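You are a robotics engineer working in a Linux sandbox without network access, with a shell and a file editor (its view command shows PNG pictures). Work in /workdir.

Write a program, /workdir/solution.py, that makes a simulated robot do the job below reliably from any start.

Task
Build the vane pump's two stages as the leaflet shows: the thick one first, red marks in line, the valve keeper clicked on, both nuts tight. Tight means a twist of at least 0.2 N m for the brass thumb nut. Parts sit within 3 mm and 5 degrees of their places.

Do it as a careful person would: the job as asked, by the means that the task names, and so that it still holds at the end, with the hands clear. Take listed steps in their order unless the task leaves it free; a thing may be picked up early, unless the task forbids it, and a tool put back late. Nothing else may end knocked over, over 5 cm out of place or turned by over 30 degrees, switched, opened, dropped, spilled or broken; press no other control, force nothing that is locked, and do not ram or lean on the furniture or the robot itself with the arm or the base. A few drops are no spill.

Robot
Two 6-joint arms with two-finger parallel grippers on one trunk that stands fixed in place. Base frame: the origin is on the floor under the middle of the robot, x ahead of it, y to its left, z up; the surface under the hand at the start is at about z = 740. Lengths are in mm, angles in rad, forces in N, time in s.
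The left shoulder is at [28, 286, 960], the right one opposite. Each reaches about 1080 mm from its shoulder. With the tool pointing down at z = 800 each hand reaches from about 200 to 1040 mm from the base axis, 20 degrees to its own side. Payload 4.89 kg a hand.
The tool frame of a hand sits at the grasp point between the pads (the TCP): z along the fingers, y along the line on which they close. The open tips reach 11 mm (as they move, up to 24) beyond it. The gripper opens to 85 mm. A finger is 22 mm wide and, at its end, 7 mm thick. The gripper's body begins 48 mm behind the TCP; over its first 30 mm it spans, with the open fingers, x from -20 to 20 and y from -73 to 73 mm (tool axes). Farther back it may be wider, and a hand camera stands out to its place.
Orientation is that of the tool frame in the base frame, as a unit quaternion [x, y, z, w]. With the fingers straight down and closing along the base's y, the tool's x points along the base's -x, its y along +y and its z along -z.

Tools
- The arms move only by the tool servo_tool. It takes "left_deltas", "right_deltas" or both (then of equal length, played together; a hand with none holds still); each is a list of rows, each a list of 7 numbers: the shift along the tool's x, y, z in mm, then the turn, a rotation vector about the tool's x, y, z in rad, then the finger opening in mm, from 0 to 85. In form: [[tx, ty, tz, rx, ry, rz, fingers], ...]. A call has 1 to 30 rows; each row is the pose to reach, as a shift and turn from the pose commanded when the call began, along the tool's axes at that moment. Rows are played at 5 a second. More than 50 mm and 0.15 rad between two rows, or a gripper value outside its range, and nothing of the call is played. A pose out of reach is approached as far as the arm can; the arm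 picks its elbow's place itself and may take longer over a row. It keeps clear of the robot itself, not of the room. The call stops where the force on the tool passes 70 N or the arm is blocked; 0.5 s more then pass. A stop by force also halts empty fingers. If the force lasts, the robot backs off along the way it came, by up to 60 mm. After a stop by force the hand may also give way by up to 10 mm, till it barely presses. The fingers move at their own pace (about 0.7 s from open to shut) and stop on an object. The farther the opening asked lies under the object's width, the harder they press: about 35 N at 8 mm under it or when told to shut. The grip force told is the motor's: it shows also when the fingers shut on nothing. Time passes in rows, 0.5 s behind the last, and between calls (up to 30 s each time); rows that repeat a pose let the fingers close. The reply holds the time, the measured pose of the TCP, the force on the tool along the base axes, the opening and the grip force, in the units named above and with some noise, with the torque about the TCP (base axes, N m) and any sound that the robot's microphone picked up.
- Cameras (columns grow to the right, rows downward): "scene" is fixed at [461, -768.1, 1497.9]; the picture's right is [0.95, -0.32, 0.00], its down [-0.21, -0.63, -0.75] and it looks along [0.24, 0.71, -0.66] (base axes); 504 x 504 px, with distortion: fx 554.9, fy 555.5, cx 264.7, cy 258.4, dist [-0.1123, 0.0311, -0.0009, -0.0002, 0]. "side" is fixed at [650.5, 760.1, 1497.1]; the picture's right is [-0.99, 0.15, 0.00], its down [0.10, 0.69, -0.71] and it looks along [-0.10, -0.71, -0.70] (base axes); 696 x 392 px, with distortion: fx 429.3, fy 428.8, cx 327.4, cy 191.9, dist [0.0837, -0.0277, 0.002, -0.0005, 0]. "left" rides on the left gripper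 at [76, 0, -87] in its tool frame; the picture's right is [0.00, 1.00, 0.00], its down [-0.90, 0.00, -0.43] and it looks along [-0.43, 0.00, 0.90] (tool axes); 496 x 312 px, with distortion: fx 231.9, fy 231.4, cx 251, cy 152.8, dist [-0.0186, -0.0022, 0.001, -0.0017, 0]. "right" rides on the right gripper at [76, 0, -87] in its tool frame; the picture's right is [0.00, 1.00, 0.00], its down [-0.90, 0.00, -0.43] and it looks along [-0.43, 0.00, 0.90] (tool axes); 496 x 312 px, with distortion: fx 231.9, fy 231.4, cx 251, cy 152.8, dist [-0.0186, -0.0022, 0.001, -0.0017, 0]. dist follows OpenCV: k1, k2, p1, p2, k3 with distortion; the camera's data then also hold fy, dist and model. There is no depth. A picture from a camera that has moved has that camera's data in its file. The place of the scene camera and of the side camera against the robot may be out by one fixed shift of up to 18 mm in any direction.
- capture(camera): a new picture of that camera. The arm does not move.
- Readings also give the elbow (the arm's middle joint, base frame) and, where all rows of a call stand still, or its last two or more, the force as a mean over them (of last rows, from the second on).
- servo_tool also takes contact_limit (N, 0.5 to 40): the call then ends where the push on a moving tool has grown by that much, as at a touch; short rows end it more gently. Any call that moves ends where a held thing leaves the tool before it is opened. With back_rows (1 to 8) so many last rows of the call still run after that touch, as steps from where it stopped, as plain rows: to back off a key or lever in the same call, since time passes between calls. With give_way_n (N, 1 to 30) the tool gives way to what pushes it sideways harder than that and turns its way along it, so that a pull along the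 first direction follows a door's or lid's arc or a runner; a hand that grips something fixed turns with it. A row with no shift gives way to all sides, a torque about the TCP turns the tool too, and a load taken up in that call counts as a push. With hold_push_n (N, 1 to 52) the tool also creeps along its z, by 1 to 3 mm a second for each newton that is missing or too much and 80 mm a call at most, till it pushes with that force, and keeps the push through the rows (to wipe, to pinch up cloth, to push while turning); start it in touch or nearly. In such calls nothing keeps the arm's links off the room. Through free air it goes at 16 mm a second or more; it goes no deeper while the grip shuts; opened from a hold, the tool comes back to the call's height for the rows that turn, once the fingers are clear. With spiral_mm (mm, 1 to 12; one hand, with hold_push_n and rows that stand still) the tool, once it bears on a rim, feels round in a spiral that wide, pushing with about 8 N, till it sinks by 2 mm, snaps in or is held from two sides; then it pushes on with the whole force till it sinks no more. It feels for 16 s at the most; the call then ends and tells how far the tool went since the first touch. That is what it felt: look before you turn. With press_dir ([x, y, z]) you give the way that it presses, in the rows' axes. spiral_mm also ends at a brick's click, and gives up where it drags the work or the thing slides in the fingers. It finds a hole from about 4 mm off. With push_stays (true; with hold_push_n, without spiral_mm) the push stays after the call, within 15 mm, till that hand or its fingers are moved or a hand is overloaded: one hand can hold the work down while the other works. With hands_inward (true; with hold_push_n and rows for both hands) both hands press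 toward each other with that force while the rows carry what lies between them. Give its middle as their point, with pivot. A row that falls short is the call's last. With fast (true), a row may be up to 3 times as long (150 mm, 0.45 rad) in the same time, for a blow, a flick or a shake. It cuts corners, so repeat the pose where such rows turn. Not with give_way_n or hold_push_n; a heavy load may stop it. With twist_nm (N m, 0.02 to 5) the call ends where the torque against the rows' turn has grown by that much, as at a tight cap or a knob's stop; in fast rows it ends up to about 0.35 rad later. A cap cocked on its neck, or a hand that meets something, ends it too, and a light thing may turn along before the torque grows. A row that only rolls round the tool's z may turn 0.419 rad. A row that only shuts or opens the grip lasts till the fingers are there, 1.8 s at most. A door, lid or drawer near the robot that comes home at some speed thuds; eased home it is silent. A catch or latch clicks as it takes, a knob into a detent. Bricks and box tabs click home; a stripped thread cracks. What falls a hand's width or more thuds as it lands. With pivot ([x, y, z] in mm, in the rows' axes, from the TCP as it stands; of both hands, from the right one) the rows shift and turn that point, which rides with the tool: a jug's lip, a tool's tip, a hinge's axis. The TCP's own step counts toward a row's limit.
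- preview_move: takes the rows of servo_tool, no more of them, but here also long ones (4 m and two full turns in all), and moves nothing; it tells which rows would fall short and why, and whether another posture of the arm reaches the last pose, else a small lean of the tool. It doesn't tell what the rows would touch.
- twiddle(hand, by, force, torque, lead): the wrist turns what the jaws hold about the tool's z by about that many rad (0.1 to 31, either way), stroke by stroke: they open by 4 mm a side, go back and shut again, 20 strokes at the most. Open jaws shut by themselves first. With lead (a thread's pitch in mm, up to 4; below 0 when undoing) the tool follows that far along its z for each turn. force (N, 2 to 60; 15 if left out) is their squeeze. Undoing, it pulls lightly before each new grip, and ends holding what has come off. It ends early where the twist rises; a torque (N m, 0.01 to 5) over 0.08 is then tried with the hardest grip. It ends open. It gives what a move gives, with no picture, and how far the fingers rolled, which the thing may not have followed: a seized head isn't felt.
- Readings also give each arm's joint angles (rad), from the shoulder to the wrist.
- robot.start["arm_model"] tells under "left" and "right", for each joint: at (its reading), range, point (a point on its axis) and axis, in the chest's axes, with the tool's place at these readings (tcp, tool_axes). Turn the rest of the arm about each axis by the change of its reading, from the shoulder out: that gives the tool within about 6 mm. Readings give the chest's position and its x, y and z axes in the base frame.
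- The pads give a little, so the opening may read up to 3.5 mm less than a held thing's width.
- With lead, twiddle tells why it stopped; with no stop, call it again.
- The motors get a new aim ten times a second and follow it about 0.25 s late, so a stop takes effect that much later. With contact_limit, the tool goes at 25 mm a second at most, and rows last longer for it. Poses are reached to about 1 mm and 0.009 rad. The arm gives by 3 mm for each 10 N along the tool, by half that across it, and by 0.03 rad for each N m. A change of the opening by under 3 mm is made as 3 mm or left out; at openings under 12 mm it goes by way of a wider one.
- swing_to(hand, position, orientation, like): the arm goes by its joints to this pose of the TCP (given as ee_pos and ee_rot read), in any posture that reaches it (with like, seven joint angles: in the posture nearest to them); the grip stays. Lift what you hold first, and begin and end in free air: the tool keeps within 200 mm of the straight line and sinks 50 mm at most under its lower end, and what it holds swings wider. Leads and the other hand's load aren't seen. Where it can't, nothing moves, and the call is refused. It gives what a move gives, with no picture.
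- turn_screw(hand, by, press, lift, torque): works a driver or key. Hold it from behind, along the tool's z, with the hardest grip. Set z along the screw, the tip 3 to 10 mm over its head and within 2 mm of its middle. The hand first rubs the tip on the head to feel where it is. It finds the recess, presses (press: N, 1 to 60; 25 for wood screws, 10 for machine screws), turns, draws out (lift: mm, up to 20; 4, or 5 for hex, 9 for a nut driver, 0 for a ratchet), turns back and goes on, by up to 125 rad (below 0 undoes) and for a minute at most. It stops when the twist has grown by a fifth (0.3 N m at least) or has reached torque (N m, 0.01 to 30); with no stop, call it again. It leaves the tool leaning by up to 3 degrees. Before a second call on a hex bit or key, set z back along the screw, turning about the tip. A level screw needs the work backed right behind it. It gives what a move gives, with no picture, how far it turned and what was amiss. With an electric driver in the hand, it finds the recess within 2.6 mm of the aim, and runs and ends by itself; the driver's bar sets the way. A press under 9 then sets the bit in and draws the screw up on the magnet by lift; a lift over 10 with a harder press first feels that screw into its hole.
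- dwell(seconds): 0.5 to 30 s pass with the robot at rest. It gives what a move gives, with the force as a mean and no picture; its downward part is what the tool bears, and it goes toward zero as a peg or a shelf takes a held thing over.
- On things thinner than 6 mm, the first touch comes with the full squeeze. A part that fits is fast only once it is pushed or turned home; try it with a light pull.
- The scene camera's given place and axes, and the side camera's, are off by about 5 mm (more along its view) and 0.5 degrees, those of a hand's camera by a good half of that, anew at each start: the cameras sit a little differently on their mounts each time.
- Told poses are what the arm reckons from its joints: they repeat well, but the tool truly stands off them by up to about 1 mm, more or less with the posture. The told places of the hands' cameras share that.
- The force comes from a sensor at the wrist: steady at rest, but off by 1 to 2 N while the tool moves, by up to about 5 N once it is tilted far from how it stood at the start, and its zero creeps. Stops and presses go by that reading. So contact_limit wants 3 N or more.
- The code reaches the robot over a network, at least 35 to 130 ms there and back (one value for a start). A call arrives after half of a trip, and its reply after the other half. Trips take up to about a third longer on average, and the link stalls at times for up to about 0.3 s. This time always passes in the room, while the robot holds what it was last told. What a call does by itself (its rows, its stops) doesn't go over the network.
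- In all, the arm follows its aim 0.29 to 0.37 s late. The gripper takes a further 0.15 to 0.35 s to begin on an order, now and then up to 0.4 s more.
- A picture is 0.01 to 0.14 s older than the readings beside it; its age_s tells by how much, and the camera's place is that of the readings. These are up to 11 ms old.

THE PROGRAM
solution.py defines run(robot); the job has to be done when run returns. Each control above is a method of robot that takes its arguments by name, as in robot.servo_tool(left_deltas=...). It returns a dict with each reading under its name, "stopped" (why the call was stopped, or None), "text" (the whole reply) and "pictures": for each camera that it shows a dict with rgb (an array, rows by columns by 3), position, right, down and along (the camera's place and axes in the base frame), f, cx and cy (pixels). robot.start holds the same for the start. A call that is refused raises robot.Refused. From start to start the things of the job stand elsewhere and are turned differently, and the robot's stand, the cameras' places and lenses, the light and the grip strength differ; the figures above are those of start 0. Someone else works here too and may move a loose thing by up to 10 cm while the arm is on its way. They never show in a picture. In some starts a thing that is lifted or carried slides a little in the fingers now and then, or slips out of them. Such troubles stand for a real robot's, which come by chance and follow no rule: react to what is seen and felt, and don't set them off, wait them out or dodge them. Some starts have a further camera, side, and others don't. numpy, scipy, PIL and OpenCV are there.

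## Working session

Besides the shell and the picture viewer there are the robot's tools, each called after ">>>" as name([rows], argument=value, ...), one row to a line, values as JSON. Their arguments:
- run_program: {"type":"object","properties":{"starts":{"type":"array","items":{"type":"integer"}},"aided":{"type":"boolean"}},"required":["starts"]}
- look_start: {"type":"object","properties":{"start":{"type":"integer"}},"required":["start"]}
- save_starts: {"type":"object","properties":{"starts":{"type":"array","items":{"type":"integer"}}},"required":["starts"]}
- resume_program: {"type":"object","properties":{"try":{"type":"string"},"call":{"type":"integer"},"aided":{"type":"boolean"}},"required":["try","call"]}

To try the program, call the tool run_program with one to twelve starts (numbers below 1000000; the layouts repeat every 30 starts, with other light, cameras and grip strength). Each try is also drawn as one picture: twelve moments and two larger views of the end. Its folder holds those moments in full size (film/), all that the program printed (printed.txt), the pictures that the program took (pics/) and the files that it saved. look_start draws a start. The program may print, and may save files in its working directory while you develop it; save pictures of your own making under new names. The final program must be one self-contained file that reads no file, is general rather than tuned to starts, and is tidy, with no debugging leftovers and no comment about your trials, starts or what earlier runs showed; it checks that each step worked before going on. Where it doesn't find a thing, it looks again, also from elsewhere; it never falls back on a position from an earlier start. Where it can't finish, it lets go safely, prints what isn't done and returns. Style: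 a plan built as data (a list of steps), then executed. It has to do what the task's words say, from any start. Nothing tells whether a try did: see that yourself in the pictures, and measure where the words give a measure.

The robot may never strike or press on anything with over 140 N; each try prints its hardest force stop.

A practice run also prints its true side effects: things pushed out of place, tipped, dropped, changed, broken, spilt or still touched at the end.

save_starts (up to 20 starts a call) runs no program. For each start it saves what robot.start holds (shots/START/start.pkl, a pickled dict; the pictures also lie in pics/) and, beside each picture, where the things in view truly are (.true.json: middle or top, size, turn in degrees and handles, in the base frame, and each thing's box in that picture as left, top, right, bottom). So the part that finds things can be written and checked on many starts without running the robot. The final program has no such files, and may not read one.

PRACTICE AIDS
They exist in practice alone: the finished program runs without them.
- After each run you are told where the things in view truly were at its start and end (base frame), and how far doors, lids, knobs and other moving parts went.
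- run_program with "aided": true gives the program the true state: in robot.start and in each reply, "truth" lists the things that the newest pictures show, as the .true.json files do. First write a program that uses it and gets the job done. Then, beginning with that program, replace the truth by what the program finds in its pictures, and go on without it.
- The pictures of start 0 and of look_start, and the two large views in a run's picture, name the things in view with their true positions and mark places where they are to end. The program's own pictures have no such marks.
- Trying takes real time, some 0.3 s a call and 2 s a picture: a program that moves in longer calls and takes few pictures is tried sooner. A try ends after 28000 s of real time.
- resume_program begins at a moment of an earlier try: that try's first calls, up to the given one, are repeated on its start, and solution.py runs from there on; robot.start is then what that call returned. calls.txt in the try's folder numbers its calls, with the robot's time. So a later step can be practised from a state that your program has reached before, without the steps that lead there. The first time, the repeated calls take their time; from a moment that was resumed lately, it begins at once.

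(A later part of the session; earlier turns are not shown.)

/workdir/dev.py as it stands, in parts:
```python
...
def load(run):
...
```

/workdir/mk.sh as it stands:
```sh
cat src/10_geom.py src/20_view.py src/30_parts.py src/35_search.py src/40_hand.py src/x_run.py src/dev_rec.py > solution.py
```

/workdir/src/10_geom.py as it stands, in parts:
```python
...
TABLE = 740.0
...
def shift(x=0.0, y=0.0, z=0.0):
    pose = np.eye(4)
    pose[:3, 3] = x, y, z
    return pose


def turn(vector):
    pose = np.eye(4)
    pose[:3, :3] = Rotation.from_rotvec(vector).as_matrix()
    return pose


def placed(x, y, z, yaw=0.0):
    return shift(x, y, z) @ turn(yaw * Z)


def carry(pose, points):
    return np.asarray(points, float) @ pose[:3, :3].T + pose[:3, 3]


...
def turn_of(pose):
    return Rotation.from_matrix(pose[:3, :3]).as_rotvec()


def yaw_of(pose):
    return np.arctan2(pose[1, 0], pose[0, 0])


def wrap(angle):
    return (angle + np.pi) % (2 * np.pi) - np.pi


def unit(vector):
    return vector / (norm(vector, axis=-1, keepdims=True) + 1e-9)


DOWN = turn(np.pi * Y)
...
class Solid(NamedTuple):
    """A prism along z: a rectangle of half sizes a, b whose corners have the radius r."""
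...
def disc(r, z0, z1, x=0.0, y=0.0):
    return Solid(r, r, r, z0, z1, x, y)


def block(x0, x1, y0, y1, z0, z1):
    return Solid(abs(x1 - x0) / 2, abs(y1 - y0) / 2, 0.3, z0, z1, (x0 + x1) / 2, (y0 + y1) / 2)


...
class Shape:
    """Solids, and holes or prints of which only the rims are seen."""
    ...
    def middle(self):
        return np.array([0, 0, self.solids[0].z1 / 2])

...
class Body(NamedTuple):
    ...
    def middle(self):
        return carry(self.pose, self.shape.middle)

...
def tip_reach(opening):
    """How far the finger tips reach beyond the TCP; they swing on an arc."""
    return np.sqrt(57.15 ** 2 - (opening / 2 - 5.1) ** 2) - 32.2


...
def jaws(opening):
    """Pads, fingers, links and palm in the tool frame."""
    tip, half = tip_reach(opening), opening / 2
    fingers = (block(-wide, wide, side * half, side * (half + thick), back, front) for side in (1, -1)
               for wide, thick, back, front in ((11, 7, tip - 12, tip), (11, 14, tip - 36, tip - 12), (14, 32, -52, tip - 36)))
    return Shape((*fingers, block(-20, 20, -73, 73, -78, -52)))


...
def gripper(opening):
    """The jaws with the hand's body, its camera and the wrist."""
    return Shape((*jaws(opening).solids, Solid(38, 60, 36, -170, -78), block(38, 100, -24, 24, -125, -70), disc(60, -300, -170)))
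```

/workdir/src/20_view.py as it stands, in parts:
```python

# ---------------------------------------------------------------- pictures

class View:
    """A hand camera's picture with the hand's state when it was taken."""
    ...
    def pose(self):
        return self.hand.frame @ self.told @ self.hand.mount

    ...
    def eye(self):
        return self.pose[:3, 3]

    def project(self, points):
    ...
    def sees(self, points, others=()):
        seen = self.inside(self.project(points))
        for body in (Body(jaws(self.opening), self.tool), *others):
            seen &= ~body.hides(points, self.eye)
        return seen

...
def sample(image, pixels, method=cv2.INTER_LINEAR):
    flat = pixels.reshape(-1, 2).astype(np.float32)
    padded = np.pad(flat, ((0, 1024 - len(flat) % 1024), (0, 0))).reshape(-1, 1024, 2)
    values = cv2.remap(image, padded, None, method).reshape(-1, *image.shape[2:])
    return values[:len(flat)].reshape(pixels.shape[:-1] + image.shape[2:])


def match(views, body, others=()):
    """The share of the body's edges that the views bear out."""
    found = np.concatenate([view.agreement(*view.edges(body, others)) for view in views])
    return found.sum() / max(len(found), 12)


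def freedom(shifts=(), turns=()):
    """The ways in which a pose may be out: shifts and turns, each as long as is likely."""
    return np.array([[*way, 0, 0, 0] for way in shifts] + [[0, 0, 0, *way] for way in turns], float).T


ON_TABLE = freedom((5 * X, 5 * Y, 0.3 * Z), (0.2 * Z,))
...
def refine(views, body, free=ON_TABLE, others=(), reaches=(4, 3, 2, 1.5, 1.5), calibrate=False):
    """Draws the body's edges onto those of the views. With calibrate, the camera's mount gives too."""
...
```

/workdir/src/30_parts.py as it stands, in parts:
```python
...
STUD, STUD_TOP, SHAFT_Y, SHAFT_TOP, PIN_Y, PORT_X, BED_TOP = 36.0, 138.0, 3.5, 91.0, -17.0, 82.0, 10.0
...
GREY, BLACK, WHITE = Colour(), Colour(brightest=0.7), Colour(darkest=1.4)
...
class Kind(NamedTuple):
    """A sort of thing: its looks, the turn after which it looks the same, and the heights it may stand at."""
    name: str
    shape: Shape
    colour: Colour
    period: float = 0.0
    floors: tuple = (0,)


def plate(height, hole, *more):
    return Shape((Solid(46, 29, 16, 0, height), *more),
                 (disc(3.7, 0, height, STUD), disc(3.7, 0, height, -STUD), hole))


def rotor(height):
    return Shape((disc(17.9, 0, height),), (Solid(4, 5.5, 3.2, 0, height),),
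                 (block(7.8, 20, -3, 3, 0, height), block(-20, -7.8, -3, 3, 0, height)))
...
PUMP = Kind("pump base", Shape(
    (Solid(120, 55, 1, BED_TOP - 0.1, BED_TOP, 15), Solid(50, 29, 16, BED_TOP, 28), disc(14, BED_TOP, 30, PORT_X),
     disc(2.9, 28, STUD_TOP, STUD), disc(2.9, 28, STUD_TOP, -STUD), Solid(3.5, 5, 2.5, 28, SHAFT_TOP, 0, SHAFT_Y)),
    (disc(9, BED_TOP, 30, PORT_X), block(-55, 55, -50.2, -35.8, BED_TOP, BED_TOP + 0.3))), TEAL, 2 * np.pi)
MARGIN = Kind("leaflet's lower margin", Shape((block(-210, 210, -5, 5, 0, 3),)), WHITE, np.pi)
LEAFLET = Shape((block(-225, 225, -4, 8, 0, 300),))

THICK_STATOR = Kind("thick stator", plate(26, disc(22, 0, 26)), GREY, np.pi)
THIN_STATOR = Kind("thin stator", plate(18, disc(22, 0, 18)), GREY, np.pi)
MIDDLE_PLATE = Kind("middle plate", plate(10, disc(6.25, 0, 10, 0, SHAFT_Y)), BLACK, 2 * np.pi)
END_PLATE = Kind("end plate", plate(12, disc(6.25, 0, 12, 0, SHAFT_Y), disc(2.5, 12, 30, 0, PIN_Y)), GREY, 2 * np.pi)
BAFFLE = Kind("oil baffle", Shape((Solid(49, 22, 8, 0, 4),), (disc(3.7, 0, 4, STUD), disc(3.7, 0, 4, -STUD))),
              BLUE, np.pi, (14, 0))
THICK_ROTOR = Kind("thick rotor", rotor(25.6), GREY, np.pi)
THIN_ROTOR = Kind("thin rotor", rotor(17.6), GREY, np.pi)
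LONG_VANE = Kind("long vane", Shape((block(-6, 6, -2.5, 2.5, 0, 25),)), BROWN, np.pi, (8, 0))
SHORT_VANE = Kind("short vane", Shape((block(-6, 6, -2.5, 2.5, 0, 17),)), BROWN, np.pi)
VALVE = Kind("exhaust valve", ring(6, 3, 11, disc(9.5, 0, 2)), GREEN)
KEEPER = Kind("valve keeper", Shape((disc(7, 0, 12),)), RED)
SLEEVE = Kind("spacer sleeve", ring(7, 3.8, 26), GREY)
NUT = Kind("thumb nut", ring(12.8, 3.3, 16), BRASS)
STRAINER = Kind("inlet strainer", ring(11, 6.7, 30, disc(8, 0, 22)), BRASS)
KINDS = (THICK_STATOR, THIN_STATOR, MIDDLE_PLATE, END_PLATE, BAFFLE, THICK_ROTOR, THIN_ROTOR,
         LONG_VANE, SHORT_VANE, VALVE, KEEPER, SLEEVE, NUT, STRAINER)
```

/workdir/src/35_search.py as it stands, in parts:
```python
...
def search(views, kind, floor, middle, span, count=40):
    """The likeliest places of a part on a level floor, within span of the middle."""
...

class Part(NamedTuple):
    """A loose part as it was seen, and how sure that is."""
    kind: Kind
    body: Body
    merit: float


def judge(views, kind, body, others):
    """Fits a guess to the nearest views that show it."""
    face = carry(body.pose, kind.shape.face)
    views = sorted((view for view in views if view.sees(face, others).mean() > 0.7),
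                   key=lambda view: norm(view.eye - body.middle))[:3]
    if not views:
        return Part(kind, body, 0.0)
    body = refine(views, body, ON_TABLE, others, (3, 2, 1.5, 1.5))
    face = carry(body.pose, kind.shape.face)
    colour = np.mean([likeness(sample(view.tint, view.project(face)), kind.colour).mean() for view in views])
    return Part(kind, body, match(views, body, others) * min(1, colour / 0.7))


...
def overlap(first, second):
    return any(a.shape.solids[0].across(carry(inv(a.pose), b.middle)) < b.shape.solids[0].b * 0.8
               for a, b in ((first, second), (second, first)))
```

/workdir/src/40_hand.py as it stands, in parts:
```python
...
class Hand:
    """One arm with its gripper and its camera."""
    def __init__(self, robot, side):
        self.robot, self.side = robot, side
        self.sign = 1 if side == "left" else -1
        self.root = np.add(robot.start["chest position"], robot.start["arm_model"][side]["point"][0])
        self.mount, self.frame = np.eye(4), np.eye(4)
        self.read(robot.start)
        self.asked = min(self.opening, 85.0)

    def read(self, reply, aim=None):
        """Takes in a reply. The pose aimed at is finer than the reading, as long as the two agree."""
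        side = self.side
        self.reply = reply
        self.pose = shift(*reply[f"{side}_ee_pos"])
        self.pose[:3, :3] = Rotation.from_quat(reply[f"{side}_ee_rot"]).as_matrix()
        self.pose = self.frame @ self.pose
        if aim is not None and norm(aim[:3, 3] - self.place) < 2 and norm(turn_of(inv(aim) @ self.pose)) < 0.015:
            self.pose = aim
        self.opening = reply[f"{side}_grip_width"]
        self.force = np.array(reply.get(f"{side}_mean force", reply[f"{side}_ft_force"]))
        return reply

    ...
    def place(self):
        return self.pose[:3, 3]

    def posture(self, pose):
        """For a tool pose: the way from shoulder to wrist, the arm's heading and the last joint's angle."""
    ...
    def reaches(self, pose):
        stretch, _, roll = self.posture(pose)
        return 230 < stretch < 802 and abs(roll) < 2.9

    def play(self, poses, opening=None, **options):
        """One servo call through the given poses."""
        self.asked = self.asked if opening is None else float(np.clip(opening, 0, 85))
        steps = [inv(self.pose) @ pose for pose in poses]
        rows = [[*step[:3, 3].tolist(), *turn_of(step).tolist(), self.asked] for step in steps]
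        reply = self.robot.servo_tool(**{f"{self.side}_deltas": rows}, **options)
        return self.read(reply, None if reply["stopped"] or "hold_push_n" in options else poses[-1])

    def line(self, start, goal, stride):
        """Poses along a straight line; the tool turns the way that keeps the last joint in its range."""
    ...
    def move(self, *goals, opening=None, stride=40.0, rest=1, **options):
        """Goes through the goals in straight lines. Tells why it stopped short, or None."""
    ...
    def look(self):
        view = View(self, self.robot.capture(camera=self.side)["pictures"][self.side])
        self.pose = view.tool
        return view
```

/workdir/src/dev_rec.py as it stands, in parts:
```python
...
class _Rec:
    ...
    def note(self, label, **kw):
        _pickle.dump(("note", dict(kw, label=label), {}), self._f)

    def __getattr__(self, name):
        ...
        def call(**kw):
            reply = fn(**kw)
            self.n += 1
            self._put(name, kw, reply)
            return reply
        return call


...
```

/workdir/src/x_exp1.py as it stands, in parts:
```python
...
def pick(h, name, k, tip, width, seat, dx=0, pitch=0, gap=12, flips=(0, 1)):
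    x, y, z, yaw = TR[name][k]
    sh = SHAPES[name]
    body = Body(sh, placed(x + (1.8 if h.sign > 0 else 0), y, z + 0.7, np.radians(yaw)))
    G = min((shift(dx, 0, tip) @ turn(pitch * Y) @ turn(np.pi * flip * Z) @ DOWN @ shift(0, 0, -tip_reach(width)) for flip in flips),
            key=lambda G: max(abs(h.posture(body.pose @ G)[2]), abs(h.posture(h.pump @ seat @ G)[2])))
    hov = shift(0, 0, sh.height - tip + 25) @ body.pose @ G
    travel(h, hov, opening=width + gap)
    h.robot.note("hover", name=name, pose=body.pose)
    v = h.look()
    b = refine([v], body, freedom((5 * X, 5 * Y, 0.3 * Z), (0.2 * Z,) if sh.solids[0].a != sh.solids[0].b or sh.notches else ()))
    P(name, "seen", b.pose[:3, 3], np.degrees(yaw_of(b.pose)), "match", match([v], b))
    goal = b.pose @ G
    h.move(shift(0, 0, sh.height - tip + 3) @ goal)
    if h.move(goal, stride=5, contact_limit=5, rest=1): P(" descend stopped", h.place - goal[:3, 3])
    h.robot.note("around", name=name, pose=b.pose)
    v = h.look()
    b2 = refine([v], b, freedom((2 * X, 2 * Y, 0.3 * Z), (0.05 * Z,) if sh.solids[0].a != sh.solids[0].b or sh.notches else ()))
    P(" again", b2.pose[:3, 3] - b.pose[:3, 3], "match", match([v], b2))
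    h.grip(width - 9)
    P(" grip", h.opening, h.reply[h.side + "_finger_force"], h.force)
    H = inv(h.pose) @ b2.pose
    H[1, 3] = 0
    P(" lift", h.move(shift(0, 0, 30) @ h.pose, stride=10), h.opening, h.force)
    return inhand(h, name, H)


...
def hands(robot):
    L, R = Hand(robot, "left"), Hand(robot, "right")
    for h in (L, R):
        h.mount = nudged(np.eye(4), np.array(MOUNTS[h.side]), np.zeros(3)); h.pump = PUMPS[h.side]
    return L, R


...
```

```bash
cd /workdir; python - <<'E'
s=open('src/10_geom.py').read()
s=s.replace('''((11, 7, tip - 12, tip), (11, 14, tip - 36, tip - 12), (14, 32, -52, tip - 36)))
    return Shape((*fingers, block(-20, 20, -73, 73, -78, -52)))''','''((11, 7, tip - 12, tip), (11, 14, tip - 42, tip - 12), (14, 32, -48, tip - 42)))
    return Shape((*fingers, block(-15.5, 15.5, -73, 73, -62, -48)))''')
s=s.replace('''    return Shape((*jaws(opening).solids, Solid(38, 60, 36, -170, -78), block(38, 100, -24, 24, -125, -70), disc(60, -300, -170)))''','''    return Shape((*jaws(opening).solids, block(-20, 20, -73, 73, -78, -62), Solid(38, 60, 36, -170, -78),
                  block(38, 100, -24, 24, -125, -70), disc(60, -300, -170)))''')
s=s.replace('''def carry(pose''','''def raised(pose, by):
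    return shift(0, 0, by) @ pose


def at_height(pose, z):
    return raised(pose, z - pose[2, 3])


def apart(first, second):
    """Distance and angle between two poses."""
    return norm(first[:3, 3] - second[:3, 3]), norm(turn_of(inv(first) @ second))


def carry(pose''')
open('src/10_geom.py','w').write(s)

s=open('src/30_parts.py').read()
s=s.replace('''    floors: tuple = (0,)
''','''    floors: tuple = (0,)
    marked: bool = False

    @property
    def turns(self):
        """The turns about its axis that make no difference to it."""
        if self.marked or self.period > np.pi:
            return [np.eye(4)]
        return [turn(yaw * Z) for yaw in np.arange(0, 6.2, self.period or np.pi / 6)]
''')
s=s.replace("disc(22, 0, 26)), GREY, np.pi)","disc(22, 0, 26)), GREY, np.pi, marked=True)").replace("disc(22, 0, 18)), GREY, np.pi)","disc(22, 0, 18)), GREY, np.pi, marked=True)")
open('src/30_parts.py','w').write(s)

s=open('src/35_search.py').read()
s=s.replace('''    merit: float

''','''    merit: float
    mark: float = 0.0


def redness(views, body):
    """How much redder a stator is where its mark belongs than at the opposite side."""
    strips = []
    for side in (-1, 1):
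        points = carry(body.pose, [(x, side * y, body.shape.height) for x in (-0.6, 0, 0.6) for y in (24, 25.5, 27)])
        strips.append(max([0] + [sample(view.tint, view.project(points))[:, 0].mean() for view in views if view.sees(points).all()]))
    return strips[0] - strips[1]

''')
s=s.replace('''    return Part(kind, body, match(views, body, others) * min(1, colour / 0.7))''','''    mark = redness(views, body) if kind.marked else 0.0
    if mark < 0:
        body = Body(body.shape, body.pose @ turn(np.pi * Z))
    return Part(kind, body, match(views, body, others) * min(1, colour / 0.7), abs(mark))''')
s=s.replace("class Part(NamedTuple):","@dataclass(eq=False)\nclass Part:")
s=s.replace('''    body = refine(views, body, ON_TABLE, others, (3, 2, 1.5, 1.5))''','''    body = refine(views, body, ON_TABLE if kind.period else ON_TABLE[:, :3], others, (3, 2, 1.5, 1.5))''')
open('src/35_search.py','w').write(s)

s=open('src/40_hand.py').read()
s=s.replace("return 230 < stretch < 802 and abs(roll) < 2.9","return 230 < stretch < 802 and abs(roll) < 2.85")
s=s.replace('''        self.asked = min(self.opening, 85.0)
''','''        self.asked = min(self.opening, 85.0)
        self.held = None
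        self.rest = shift(350, 450 * self.sign, 1050) @ DOWN
''')
s=s.replace('''        if aim is not None and norm(aim[:3, 3] - self.place) < 2 and norm(turn_of(inv(aim) @ self.pose)) < 0.015:''','''        if aim is not None and np.less(apart(aim, self.pose), (2, 0.015)).all():''')
open('src/40_hand.py','w').write(s)
E
cat > src/50_plan.py <<'E'


# ---------------------------------------------------------------- the plan

class Grip(NamedTuple):
    """How a part is held: its width between the pads and the tips' place over its foot."""
    width: float
    tips: float
    aside: float = 0.0
    lean: float = 0.0


GRIPS = {
    THICK_STATOR: Grip(58, 12), THIN_STATOR: Grip(58, 6), MIDDLE_PLATE: Grip(58, 2), END_PLATE: Grip(58, 2),
    THICK_ROTOR: Grip(35.5, 17), THIN_ROTOR: Grip(35.5, 9),
    LONG_VANE: Grip(5, 17, 3.2, -0.035), SHORT_VANE: Grip(5, 9, 3.2, -0.035),
    VALVE: Grip(12, 4), KEEPER: Grip(14, 3), SLEEVE: Grip(14, 12), BAFFLE: Grip(44, -0.5),
    NUT: Grip(25.5, 5), STRAINER: Grip(22, 23),
}


class Step(NamedTuple):
    """A part, its seat in the pump's frame, the height where it meets its guide, and what finishes it.

    The hand brings it to short mm over the seat. It rests there, or, in a stator's bore, slides the rest.
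    """
    kind: Kind
    seat: tuple
    entry: float
    short: float = 0.0
    finish: str = "let_go"


PLAN = [
    Step(THICK_STATOR, (0, 0, 28), STUD_TOP),
    Step(THICK_ROTOR, (0, SHAFT_Y, 28), SHAFT_TOP, 10.5, "let_sink"),
    Step(LONG_VANE, (14.3, SHAFT_Y, 28), 54, 11, "let_sink"),
    Step(LONG_VANE, (-14.3, SHAFT_Y, 28), 54, 11, "let_sink"),
    Step(MIDDLE_PLATE, (0, 0, 54), STUD_TOP),
    Step(THIN_STATOR, (0, 0, 64), STUD_TOP),
    Step(THIN_ROTOR, (0, SHAFT_Y, 64), SHAFT_TOP, 10.5, "let_sink"),
    Step(SHORT_VANE, (14.3, SHAFT_Y, 64), 82, 11, "let_sink"),
    Step(SHORT_VANE, (-14.3, SHAFT_Y, 64), 82, 11, "let_sink"),
    Step(END_PLATE, (0, 0, 82), STUD_TOP),
    Step(VALVE, (0, PIN_Y, 94), 112),
    Step(KEEPER, (0, PIN_Y, 105), 112, 2, "click"),
    Step(SLEEVE, (STUD, 0, 94), STUD_TOP),
    Step(SLEEVE, (-STUD, 0, 94), STUD_TOP),
    Step(BAFFLE, (0, 0, 120), STUD_TOP),
    Step(NUT, (STUD, 0, 124), STUD_TOP, 6, "tighten"),
    Step(NUT, (-STUD, 0, 124), STUD_TOP, 6, "tighten"),
    Step(STRAINER, (PORT_X, 0, 10), 30),
]
TWIST, PITCH = 0.3, 1.0
E
cat > src/60_job.py <<'E'


# ---------------------------------------------------------------- doing it

class Stuck(Exception):
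    """The work can't go on."""


class Hold(NamedTuple):
    """A way to bring a part to its seat: the hand, the tool in the part's frame, the part's pose before and after."""
    hand: Hand
    tool: np.ndarray
    start: np.ndarray
    seat: np.ndarray


class Job:
    def __init__(self, robot):
        self.robot = robot
        self.hands = [Hand(robot, side) for side in ("left", "right")]
        self.pump = self.leaflet = None
        self.stock, self.fitted = [], []

    @property
    def fixtures(self):
        return [body for body in (self.pump, self.leaflet, *self.fitted) if body]

    # ------------------------------------------------ getting about

    def clearance(self, hand, pose):
        """The tool's height at which the fingers and their load pass over the studs."""
        bodies = [Body(jaws(round(hand.opening)), pose)]
        if hand.held:
            bodies.append(Body(hand.held.shape, pose @ hand.held.pose))
        lowest = min(carry(body.pose, body.shape.skin)[:, 2].min() for body in bodies)
        return pose[2, 3] - lowest + TABLE + STUD_TOP + 12

    def route(self, hand, goal):
        """Up, across and down; round the leaflet where that is in the way."""
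        first, last = (at_height(pose, max(pose[2, 3], self.clearance(hand, pose))) for pose in (hand.pose, goal))
        ways = [[first, last]]
        for back in (80, 160, 260):
            inward = [shift(-back) @ pose for pose in (first, last)]
            ways += [[first, inward[0], last], [first, inward[1], last], [first, *inward, last]]
        ways += [[first, at_height(shift(-100) @ first, 1060), at_height(shift(-100) @ last, 1060), last]]

        def room(way):
            poses = [pose for a, b in zip(way, way[1:]) for pose in hand.line(a, b, 30)][:-1]
            if any(not 230 < hand.posture(pose)[0] < 812 for pose in poses):
                return -1
            return min([15] + [Body(gripper(85), pose).gap([self.leaflet], 15) for pose in poses if self.leaflet])

        way = next((way for way in ways if room(way) >= 15), None) or max(ways, key=room)
        return way + [goal]

    def travel(self, hand, goal, opening=None):
        """Brings a hand to a pose in free air, with the other one out of the way. Tells why it stopped short."""
        for other in self.hands:
            if other is not hand and apart(other.pose, other.rest)[0] > 20:
                other.move(*self.route(other, other.rest))
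        first, *others = self.route(hand, goal)
        if opening is not None and apart(first, hand.pose)[0] > 1:
            hand.move(first, rest=0)
            first = hand.pose
        return hand.move(first, *others, opening=opening, rest=2)

    def look_from(self, hand, pose):
        self.travel(hand, pose, 85)
        return hand.look()

    def can_stand(self, hand, pose):
        return hand.reaches(pose) and Body(gripper(85), pose).gap(self.fixtures, 12) >= 12

    # ------------------------------------------------ finding things

    def find_pump(self):
        views = [View(hand, self.robot.start["pictures"][hand.side]) for hand in self.hands]
        for hand, x, y in ((None, 0, 0), *((hand, x, 120 * hand.sign) for x in (560, 700) for hand in self.hands)):
            if hand:
                views = [self.look_from(hand, shift(x, y, 1070) @ DOWN)]
            fits = [(match([view], body), body) for guess in search(views, PUMP, TABLE, (650, 0), (350, 450), 2)
                    for view in views for body in [refine([view], guess, reaches=(5, 4, 3, 2, 1.5))]]
            merit, self.pump = max(fits, key=lambda fit: fit[0])
            if merit > 0.33:
                return self.find_leaflet(views)
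        raise Stuck("the pump's base was not found")

    def find_leaflet(self, views):
        margin = search(views, MARGIN, TABLE, carry(self.pump.pose, 200 * Y)[:2], (100, 200), 1)[0].pose
        if margin[:3, 1] @ self.pump.pose[:3, 1] < 0:
            margin = margin @ turn(np.pi * Z)
        self.leaflet = Body(LEAFLET, margin @ shift(0, -5) @ turn(-0.49 * X))

    def calibrate(self, hand, first):
        """Learns the camera's mount from the pump's base, and makes the arms agree on where that is."""
        x, y = self.pump.pose[:2, 3]
        views = [self.look_from(hand, placed(x, y, TABLE + 175, yaw) @ turn(lean * Y) @ DOWN)
                 for yaw, lean in ((0, 0), (0, 0.45), (0, -0.6), (np.pi / 2, 0), (-np.pi / 2, 0))]
        seen = refine(views, self.pump, freedom((5 * X, 5 * Y, Z), (0.1 * Z,)),
                      reaches=(10, 8, 6, 4, 3, 2, 1.5, 1.5, 1.2), calibrate=True)
        if match(views, seen) < 0.4:
            raise Stuck(f"the {hand.side} camera does not show the pump's base well")
        if first:
            self.pump = Body(seen.shape, at_height(seen.pose, TABLE))
        hand.frame = self.pump.pose @ inv(seen.pose)
        hand.pose = views[-1].tool

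    def survey(self, hand, rows):
        """Views of the hand's side of the table."""
        x, y = self.pump.pose[:2, 3]
        columns = (110, 300) if hand.sign > 0 else (-60, -240, -420)
        poses = [shift(x + ahead, y + aside, TABLE + 195) @ DOWN
                 for index, aside in enumerate(columns) for ahead in rows[::(-1) ** index]]
        return [self.look_from(hand, pose) for pose in poses if self.can_stand(hand, pose)]

    def take_stock(self, views, middle, span, kinds):
        """Renews what is known of the loose parts within span of the middle."""
        seen = take_stock(views, kinds, self.pump, self.fixtures, middle, span)
        self.stock = [part for part in self.stock if (abs(part.body.middle[:2] - middle) > span).any()
                      and not any(overlap(part.body, new.body) for new in seen)] + seen
        log("stock", [(part.kind.name, part.body.middle.round().tolist(), round(part.merit, 2)) for part in seen if span[0] < 200 or part.merit < 0.45])

    def get_ready(self):
        self.find_pump()
        views = []
        for hand in self.hands[::-1]:
            self.calibrate(hand, first=not views)
            views += self.survey(hand, (-200, -60, 80))
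        self.find_leaflet(views)
        self.take_stock(views, self.pump.pose[:2, 3] + (10, -50), (320, 540), KINDS)

    def wanted(self):
        """The kinds of which a part is still to be fitted."""
        return list(dict.fromkeys(step.kind for step in PLAN[len(self.fitted):]))

    def look_around(self, place):
        """Looks anew at the table within a hand's width of a place."""
        hand = self.hands[int(place[1] < self.pump.pose[1, 3])]
        views = []
        for ahead, aside in ((-90, -60), (-90, 60), (10, 60), (10, -60)):
            poses = (shift(place[0] + ahead - back, place[1] + aside, TABLE + 195) @ DOWN for back in range(0, 300, 30))
            views += [self.look_from(hand, pose) for pose in itertools.islice((p for p in poses if self.can_stand(hand, p)), 1)]
        self.take_stock(views, place[:2], (135, 135), self.wanted())

    def find(self, kind):
        """The likeliest loose part of a kind; the whole table is searched again if none is known."""
        for rows in ((-270, -130, 10, 150), (-230, -100, 50, 190), None):
            parts = [part for part in self.stock if part.kind == kind and part.merit > 0.3]
            if parts:
                return max(parts, key=lambda part: part.merit)
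            if rows:
                views = [view for hand in self.hands for view in self.survey(hand, rows)]
                self.take_stock(views, self.pump.pose[:2, 3] + (10, -50), (380, 600), self.wanted())
        raise Stuck(f"no {kind.name} was found")

    def look_closely(self, hand, part):
        """The part as it is now, if it is still under the hand."""
        self.robot.note("hover", name=part.kind.name, pose=part.body.pose)
        views, floor = [hand.look()], round(part.body.pose[2, 3])
        guesses = [part.body] + search(views, part.kind, floor, part.body.middle[:2], 15, 2)
        seen = max((judge(views, part.kind, guess, self.fixtures) for guess in guesses), key=lambda seen: seen.merit)
        log("hover", round(seen.merit, 2), round(seen.mark, 2), seen.body.middle - part.body.middle)
        return seen if seen.merit > 0.3 else None

    # ------------------------------------------------ taking a part

    def effort(self, hand, pose, opening, others):
        """How little a tool pose is to be liked: it is tight, twists the wrist or points the camera outward."""
        if not (hand.reaches(pose) and hand.reaches(at_height(pose, TABLE + 200))):
            return np.inf
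        gap = Body(gripper(round(opening)), pose).gap(others, 12)
        outward = pose[:2, 0] @ unit(pose[:2, 3] - (400, self.pump.pose[1, 3]))
        return (12 - gap) * 0.3 + 30 * max(0, 0.5 - gap) + abs(hand.posture(pose)[2]) ** 3 / 15 + 0.5 * outward

    def plan_hold(self, part, step):
        kind, grip = part.kind, GRIPS[part.kind]
        others = self.fixtures + [other.body for other in self.stock if other is not part]
        best, least = None, np.inf
        for lean, hand, flip in itertools.product((0, 0.2, -0.2, 0.4, -0.4), self.hands, (0, np.pi)[:1 + bool(kind.period)]):
            cost = 25 * abs(lean) + 0.02 * max(0, -hand.sign * (part.body.middle[1] - self.pump.pose[1, 3]))
            cost += apart(hand.pose, hand.rest)[0] < 20
            if cost >= least:
                continue
            tool = (shift(grip.aside, 0, grip.tips + 11 * abs(np.sin(lean))) @ turn((grip.lean + lean) * Y)
                    @ turn(flip * Z) @ DOWN @ shift(0, 0, -tip_reach(grip.width)))
            starts = [part.body.pose @ spin for spin in kind.turns]
            seats = [self.pump.pose @ shift(*step.seat) @ spin for spin in kind.turns]
            taking = [self.effort(hand, pose @ tool, grip.width + 12, others) for pose in starts]
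            if cost + min(taking) >= least:
                continue
            leaving = [self.effort(hand, raised(pose, step.short) @ tool, grip.width + 7, self.fixtures) for pose in seats]
            cost += min(taking) + min(leaving)
            if cost < least:
                best, least = Hold(hand, tool, starts[np.argmin(taking)], seats[np.argmin(leaving)]), cost
        if best is None:
            raise Stuck(f"the {kind.name} is out of reach")
        log("hold", best.hand.side, round(least, 1), "rolls", [round(best.hand.posture(p @ best.tool)[2], 1) for p in (best.start, best.seat)], "lean", round(best.tool[0, 2], 2))
        return best

    def take(self, step):
        """Picks up a part for the step."""
        kind, grip = step.kind, GRIPS[step.kind]
        over = kind.shape.solids[0].z1 - grip.tips
        for _ in range(10):
            part = self.find(kind)
            hold = self.plan_hold(part, step)
            hand = hold.hand
            self.travel(hand, raised(hold.start @ hold.tool, over + 28), grip.width + 12)
            seen = self.look_closely(hand, part)
            self.stock.remove(part)
            if seen is None:
                self.look_around(part.body.middle)
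                continue
            start = min((seen.body.pose @ spin for spin in kind.turns), key=lambda pose: apart(pose, hold.start)[1])
            if not kind.period:
                start = placed(*start[:3, 3], yaw_of(hold.start))
            if np.greater(apart(start, hold.start), (6, 0.3)).any():
                self.stock.append(seen)
                continue
            if self.close_on(hand, kind, start, hold.tool, over):
                return hold._replace(start=start)
            hand.grip(grip.width + 12)
            hand.held = None
            self.look_around(part.body.middle)
        raise Stuck(f"the {kind.name} could not be picked up")

    def close_on(self, hand, kind, pose, tool, over):
        width, goal = GRIPS[kind].width, pose @ tool
        hand.move(raised(goal, over + 4), rest=0)
        if hand.move(goal, stride=5, contact_limit=5, rest=2) and hand.place[2] > goal[2, 3] + 2.5:
            log("descent stopped", hand.place - goal[:3, 3], hand.force)
            hand.move(raised(hand.pose, over + 10))
            return False
        self.robot.note("around", name=kind.name, pose=pose)
        hand.look()
        hand.grip(width - 9)
        held = inv(tool)
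        held[[0, 2], 3] = (inv(hand.pose) @ pose)[[0, 2], 3]
        hand.held = Body(kind.shape, held)
        log("grip", hand.opening, hand.reply[hand.side + "_finger_force"], hand.force)
        if abs(hand.opening - width) > 2.5:
            return False
        hand.move(raised(hand.pose, 25), stride=10, rest=2)
        return self.gauge(hand, kind)

    def gauge(self, hand, kind):
        """Sees how the part sits in the fingers. Tells whether it is still there."""
        self.robot.note("held", name=kind.name, H=hand.held.pose)
        views = [hand.look()]
        if abs(hand.opening - GRIPS[kind].width) > 2.5:
            log("lost", hand.opening, hand.reply["stopped"])
            return False
        x, y, z = hand.pose[:3, :3].T
        body = refine(views, Body(kind.shape, hand.pose @ hand.held.pose), freedom((x, 0.2 * y, 0.5 * z), (0.01 * y, 0.005 * z)),
                      self.fixtures, (3, 2, 1.5, 1.5))
        held = inv(hand.pose) @ body.pose
        log("gauge", held[:3, 3] - hand.held.pose[:3, 3], np.degrees(turn_of(held @ inv(hand.held.pose))), round(match(views, body, self.fixtures), 2), truth_of(hand, kind, body))
        hand.held = Body(kind.shape, held)
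        return True

    # ------------------------------------------------ fitting it

    def insert(self, hand, step, seat):
        """Brings the held part down its guide. Tells whether it got there; None if it left the fingers."""
        entry = step.entry - step.seat[2]
        for twist in (0, 0.012, -0.012, 0):
            target = seat @ turn(twist * Z)
            self.travel(hand, raised(target, max(entry + 12, STUD_TOP + 12 - step.seat[2])) @ inv(hand.held.pose))
            if not self.gauge(hand, step.kind):
                return None
            goal = raised(target, step.short) @ inv(hand.held.pose)
            hand.move(raised(goal, entry - step.short + 3), stride=15)
            for _ in range(3):
                stopped = hand.move(raised(goal, 0 if step.finish == "let_sink" else -2), stride=4, contact_limit=6)
                hand.look()
                left = hand.place[2] - goal[2, 3]
                log("lower", bool(stopped), hand.place - goal[:3, 3], hand.force, heard(hand))
                if left < 1.5 or hand.opening < GRIPS[step.kind].width - 2.5:
                    break
                hand.play([hand.pose] * 3, hold_push_n=10, spiral_mm=3, press_dir=(-hand.pose[2, :3]).tolist())
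                hand.look()
                sunk, left = left - (hand.place[2] - goal[2, 3]), hand.place[2] - goal[2, 3]
                log("spiral", hand.place - goal[:3, 3], hand.force, hand.reply["stopped"])
                if left < 1.5 or sunk < 1.5:
                    break
                goal = at_height(hand.pose, goal[2, 3])
            if hand.opening < GRIPS[step.kind].width - 2.5:
                return None
            if left < 1.5:
                return True
        return False

    def let_go(self, hand, step, seat):
        hand.grip(GRIPS[step.kind].width + 7)
        hand.held = None
        log("open", hand.force, heard(hand))
        hand.move(at_height(hand.pose, max(hand.place[2] + 30, self.clearance(hand, hand.pose))), stride=20, rest=2)
        self.robot.note("placed", name=step.kind.name, pose=seat)
        views = [hand.look()]
        body = refine(views, Body(step.kind.shape, seat), freedom((X, Y, 2 * Z)), self.fixtures, (3, 2, 1.5))
        log("placed", body.pose[:3, 3] - seat[:3, 3], round(match(views, body, self.fixtures), 2), truth_of(hand, step.kind, Body(step.kind.shape, seat)))

    let_sink = let_go

    def click(self, hand, step, seat):
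        """Presses the keeper home with the shut fingers."""
        self.let_go(hand, step, raised(seat, step.short))
        goal = seat @ shift(0, 0, step.kind.shape.height + tip_reach(0)) @ DOWN
        hand.move(raised(goal, 12), opening=0, stride=15, rest=4)
        hand.move(raised(goal, -2), stride=3, contact_limit=4)
        for force in (30, 36, 44):
            clicked = "snap" in hand.play([hand.pose] * 6, hold_push_n=force)["text"]
            log("press", force, clicked, hand.place - goal[:3, 3])
            if clicked:
                break
        hand.move(raised(hand.pose, 30), stride=10)
        if not clicked:
            raise Stuck("the valve keeper did not click")

    def tighten(self, hand, step, seat):
        """Runs the nut down its stud until the twist is reached."""
        hand.move(at_height(seat @ inv(hand.held.pose), hand.place[2]))
        rolled = 0.0
        for _ in range(8):
            reply = hand.read(self.robot.twiddle(hand=hand.side, by=31, lead=PITCH, torque=TWIST))
            hand.asked, hand.held = min(hand.opening, 85), None
            rolled += reply["fingers rolled"]
            log("twiddle", reply["fingers rolled"], reply["stopped"], hand.place - seat[:3, 3], heard(hand))
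            if "torque" in reply["text"]:
                break
        else:
            raise Stuck("a thumb nut did not get tight")
        self.let_go(hand, step, seat)

    def fit(self, step):
        for _ in range(5):
            hold = self.take(step)
            hand = hold.hand
            arrived = self.insert(hand, step, hold.seat)
            if arrived:
                getattr(self, step.finish)(hand, step, hold.seat)
                self.fitted.append(Body(step.kind.shape, hold.seat))
                return
            if arrived is None:
                hand.held = None
                self.look_around(hand.place)
            else:
                self.put_down(hand, hold.start)
                self.look_around(hold.start[:3, 3])
        raise Stuck(f"the {step.kind.name} did not go in")

    def put_down(self, hand, pose):
        goal = pose @ inv(hand.held.pose)
        self.travel(hand, raised(goal, 25))
        hand.move(raised(goal, -3), stride=4, contact_limit=5)
        hand.grip(hand.opening + 12)
        hand.held = None

    def withdraw(self):
        for hand in self.hands:
            if apart(hand.pose, hand.rest)[0] > 20:
                hand.move(*self.route(hand, hand.rest))


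def run(robot):
    job = Job(robot)
    try:
        job.get_ready()
        for step in PLAN:
            log("=====", step.kind.name, "call", robot.n)
            job.fit(step)
        print("The pump is built.")
    except (Stuck, robot.Refused) as trouble:
        print(f"Stopped: {trouble}. Not fitted: {', '.join(step.kind.name for step in PLAN[len(job.fitted):])}.")
    job.withdraw()
E
cat >> src/dev_rec.py <<'E'


_logf = open("log.txt", "w") if __name__ != "solution" or True else None


def log(*a):
    print(*[np.round(x, 1).tolist() if isinstance(x, np.ndarray) else x for x in a], file=_logf, flush=True)


def heard(hand):
    return [l for l in hand.reply["text"].split("\n") if l.startswith("heard")]


def truth_of(hand, kind, body):
    r = _last.get("truth") or []
    r = [t for t in r if kind.name.split()[-1] in t["name"]]
    if not r:
        return ""
    mid = carry(body.pose, [0, 0, kind.shape.height / 2])
    t = min(r, key=lambda t: norm(t["centre"] - mid))
    return f"TRUE {np.round(t['centre'] - mid, 1).tolist()} yaw {round(float(np.degrees(wrap(np.radians(t['yaw']) - yaw_of(body.pose)))))} tilt {t['tilt']}"


_last = {}
E
python - <<'E'
s=open('/workdir/src/dev_rec.py').read()
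s=s.replace("            self.n += 1\n","            self.n += 1\n            if 'truth' in reply: _last['truth'] = reply['truth']\n            if name == 'servo_tool' and ((reply['stopped'] and 'contact_limit' not in kw and 'hold_push_n' not in kw) or 'heard' in reply['text']): log('  !', self.n, reply['stopped'], [l for l in reply['text'].split('\\n') if l.startswith('heard')])\n")
s=s.replace('_logf = open("log.txt", "w") if __name__ != "solution" or True else None','_logf = open("log.txt", "w")')
open('/workdir/src/dev_rec.py','w').write(s)
from dev import *
for n,kw,r in load('014'):
    if n=='twiddle': print([k for k in r if not k.startswith(('left','right','chest'))], r['stopped'])
    if n=='capture': print(list(r)); break
E
echo 'cat src/10_geom.py src/20_view.py src/30_parts.py src/35_search.py src/40_hand.py src/50_plan.py src/60_job.py src/dev_rec.py > solution.py' > mk.sh; sh mk.sh; python -c "import solution"
```

```text
['stopped', 'text', 'taken', 'truth', 'pictures']
```

```bash
cd /workdir; python - <<'E'
from dev import *
for n,kw,r in load('013'):
    if n=='twiddle': print([k for k in r if not k.startswith(('left','right','chest'))], r['stopped'])
E
```

```text
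['stopped', 'text', 'time', 'fingers rolled', 'strokes', 'truth', 'pictures'] None
['stopped', 'text', 'time', 'fingers rolled', 'strokes', 'truth', 'pictures'] None
['stopped', 'text', 'time', 'fingers rolled', 'strokes', 'truth', 'pictures'] None
['stopped', 'text', 'time', 'fingers rolled', 'strokes', 'truth', 'pictures'] the twist at the wrist rose to the torque asked for
```

>>> run_program(starts=[0,1,2], aided=true)

```text
start 0: the program ran to its end; ended at 1028 s after 383 calls; force stops 0; side effects: none; picture: runs/017_start0/film.png
truly, at the start (base frame, mm): thick stator middle [794.0, 77.0, 753.0], turned 89.0 degrees; thick rotor middle [742.0, 375.0, 753.0], turned -115.0 degrees; long vane middle [483.0, -172.0, 761.0], turned -73.0 degrees; long vane middle [495.0, -210.0, 761.0], turned -73.0 degrees; thin stator middle [489.0, 97.0, 749.0], turned 104.0 degrees; thin rotor middle [610.0, 193.0, 749.0], turned -106.0 degrees; short vane middle [609.0, -363.0, 749.0], turned -20.0 degrees; short vane middle [676.0, -195.0, 749.0], turned 0.0 degrees; black middle plate middle [712.0, 251.0, 745.0], turned 8.0 degrees; silver end plate middle [527.0, 326.0, 755.0], turned 4.0 degrees; exhaust valve middle [487.0, 0.0, 745.0], turned 132.0 degrees; inlet strainer middle [808.0, -395.0, 755.0], turned 89.0 degrees; blue oil baffle middle [753.0, -270.0, 756.0], turned -108.0 degrees; spacer sleeve middle [578.0, 56.0, 753.0], turned -20.0 degrees; spacer sleeve middle [666.0, -376.0, 753.0], turned 99.0 degrees; valve keeper middle [610.0, -221.0, 746.0], turned 62.0 degrees
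truly, at the end (base frame, mm): thick stator middle [670.0, 19.0, 781.0], turned -90.0 degrees; thick rotor middle [673.0, 20.0, 781.0], turned 90.0 degrees; long vane middle [673.0, 6.0, 781.0], turned 89.0 degrees; long vane middle [673.0, 35.0, 781.0], turned 90.0 degrees; thin stator middle [671.0, 20.0, 813.0], turned -90.0 degrees; thin rotor middle [674.0, 20.0, 813.0], turned 91.0 degrees; short vane middle [673.0, 35.0, 813.0], turned 94.0 degrees; short vane middle [674.0, 5.0, 813.0], turned 91.0 degrees; black middle plate middle [670.0, 20.0, 799.0], turned -90.0 degrees; silver end plate middle [670.0, 21.0, 837.0], turned -90.0 degrees; exhaust valve middle [653.0, 21.0, 839.0], turned 101.0 degrees; inlet strainer middle [670.0, -63.0, 765.0], turned 178.0 degrees; blue oil baffle middle [670.0, 20.0, 862.0], turned 90.0 degrees; spacer sleeve middle [670.0, 56.0, 847.0], turned 9.0 degrees; spacer sleeve middle [670.0, -15.0, 847.0], turned 129.0 degrees; valve keeper middle [654.0, 21.0, 851.0], turned 92.0 degrees
The pump is built.

start 1: the program ran to its end; ended at 949 s after 379 calls; force stops 0; side effects: none; picture: runs/017_start1/film.png
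truly, at the start (base frame, mm): thick stator middle [521.0, 80.0, 753.0], turned -138.0 degrees; thick rotor middle [670.0, 363.0, 753.0], turned -107.0 degrees; long vane middle [586.0, -237.0, 761.0], turned -98.0 degrees; long vane middle [580.0, -277.0, 761.0], turned -98.0 degrees; thin stator middle [791.0, 375.0, 749.0], turned -9.0 degrees; thin rotor middle [807.0, 120.0, 749.0], turned -11.0 degrees; short vane middle [586.0, -429.0, 749.0], turned -133.0 degrees; short vane middle [640.0, -98.0, 759.0], turned 170.0 degrees; black middle plate middle [565.0, 301.0, 745.0], turned -105.0 degrees; silver end plate middle [743.0, 207.0, 755.0], turned -163.0 degrees; exhaust valve middle [813.0, -156.0, 745.0], turned 43.0 degrees; inlet strainer middle [656.0, -243.0, 755.0], turned -133.0 degrees; blue oil baffle middle [745.0, -244.0, 756.0], turned -84.0 degrees; spacer sleeve middle [754.0, -111.0, 753.0], turned -63.0 degrees; spacer sleeve middle [489.0, -16.0, 753.0], turned 29.0 degrees; valve keeper middle [671.0, -165.0, 746.0], turned 98.0 degrees
truly, at the end (base frame, mm): thick stator middle [670.0, 19.0, 781.0], turned 90.0 degrees; thick rotor middle [674.0, 20.0, 781.0], turned 90.0 degrees; long vane middle [673.0, 5.0, 781.0], turned 90.0 degrees; long vane middle [674.0, 34.0, 781.0], turned 88.0 degrees; thin stator middle [670.0, 20.0, 813.0], turned -90.0 degrees; thin rotor middle [674.0, 20.0, 813.0], turned -91.0 degrees; short vane middle [674.0, 34.0, 813.0], turned -88.0 degrees; short vane middle [673.0, 5.0, 813.0], turned -90.0 degrees; black middle plate middle [671.0, 20.0, 799.0], turned -90.0 degrees; silver end plate middle [670.0, 20.0, 837.0], turned -90.0 degrees; exhaust valve middle [654.0, 20.0, 839.0], turned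 131.0 degrees; inlet strainer middle [669.0, -62.0, 765.0], turned -44.0 degrees; blue oil baffle middle [670.0, 20.0, 862.0], turned 90.0 degrees; spacer sleeve middle [670.0, 55.0, 847.0], turned -38.0 degrees; spacer sleeve middle [669.0, -16.0, 847.0], turned -6.0 degrees; valve keeper middle [654.0, 20.0, 851.0], turned 128.0 degrees
The pump is built.

start 2: the program ran to its end; ended at 995 s after 377 calls; force stops 0; side effects: none; picture: runs/017_start2/film.png
truly, at the start (base frame, mm): thick stator middle [723.0, 300.0, 753.0], turned -45.0 degrees; thick rotor middle [619.0, 172.0, 753.0], turned -92.0 degrees; long vane middle [592.0, 8.0, 761.0], turned -108.0 degrees; long vane middle [579.0, -30.0, 761.0], turned -108.0 degrees; thin stator middle [556.0, 448.0, 749.0], turned -164.0 degrees; thin rotor middle [909.0, 398.0, 749.0], turned 112.0 degrees; short vane middle [547.0, 109.0, 749.0], turned 21.0 degrees; short vane middle [831.0, -79.0, 749.0], turned -31.0 degrees; black middle plate middle [563.0, 311.0, 745.0], turned -57.0 degrees; silver end plate middle [682.0, 474.0, 755.0], turned -162.0 degrees; exhaust valve middle [615.0, 116.0, 745.0], turned -155.0 degrees; inlet strainer middle [829.0, 8.0, 755.0], turned -97.0 degrees; blue oil baffle middle [787.0, -175.0, 756.0], turned -74.0 degrees; spacer sleeve middle [541.0, 203.0, 753.0], turned 118.0 degrees; spacer sleeve middle [754.0, -70.0, 753.0], turned -104.0 degrees; valve keeper middle [719.0, -274.0, 746.0], turned -105.0 degrees
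truly, at the end (base frame, mm): thick stator middle [720.0, 120.0, 781.0], turned -90.0 degrees; thick rotor middle [723.0, 120.0, 781.0], turned 92.0 degrees; thin stator middle [720.0, 120.0, 813.0], turned 90.0 degrees; thin rotor middle [723.0, 120.0, 813.0], turned 90.0 degrees; black middle plate middle [720.0, 120.0, 799.0], turned -90.0 degrees; silver end plate middle [720.0, 120.0, 837.0], turned -90.0 degrees; exhaust valve middle [703.0, 120.0, 839.0], turned 144.0 degrees; inlet strainer middle [720.0, 37.0, 765.0], turned -37.0 degrees; blue oil baffle middle [720.0, 119.0, 862.0], turned 90.0 degrees; spacer sleeve middle [720.0, 156.0, 847.0], turned 118.0 degrees; spacer sleeve middle [720.0, 83.0, 847.0], turned -42.0 degrees; valve keeper middle [704.0, 120.0, 851.0], turned -75.0 degrees; brass thumb nut middle [720.0, 156.0, 872.0], turned -8.0 degrees; brass thumb nut middle [720.0, 84.0, 872.0], turned 91.0 degrees; red vial middle [610.0, -450.0, 777.0], turned -90.0 degrees; yellow vial middle [610.0, -500.0, 777.0], turned -90.0 degrees
The pump is built.
```

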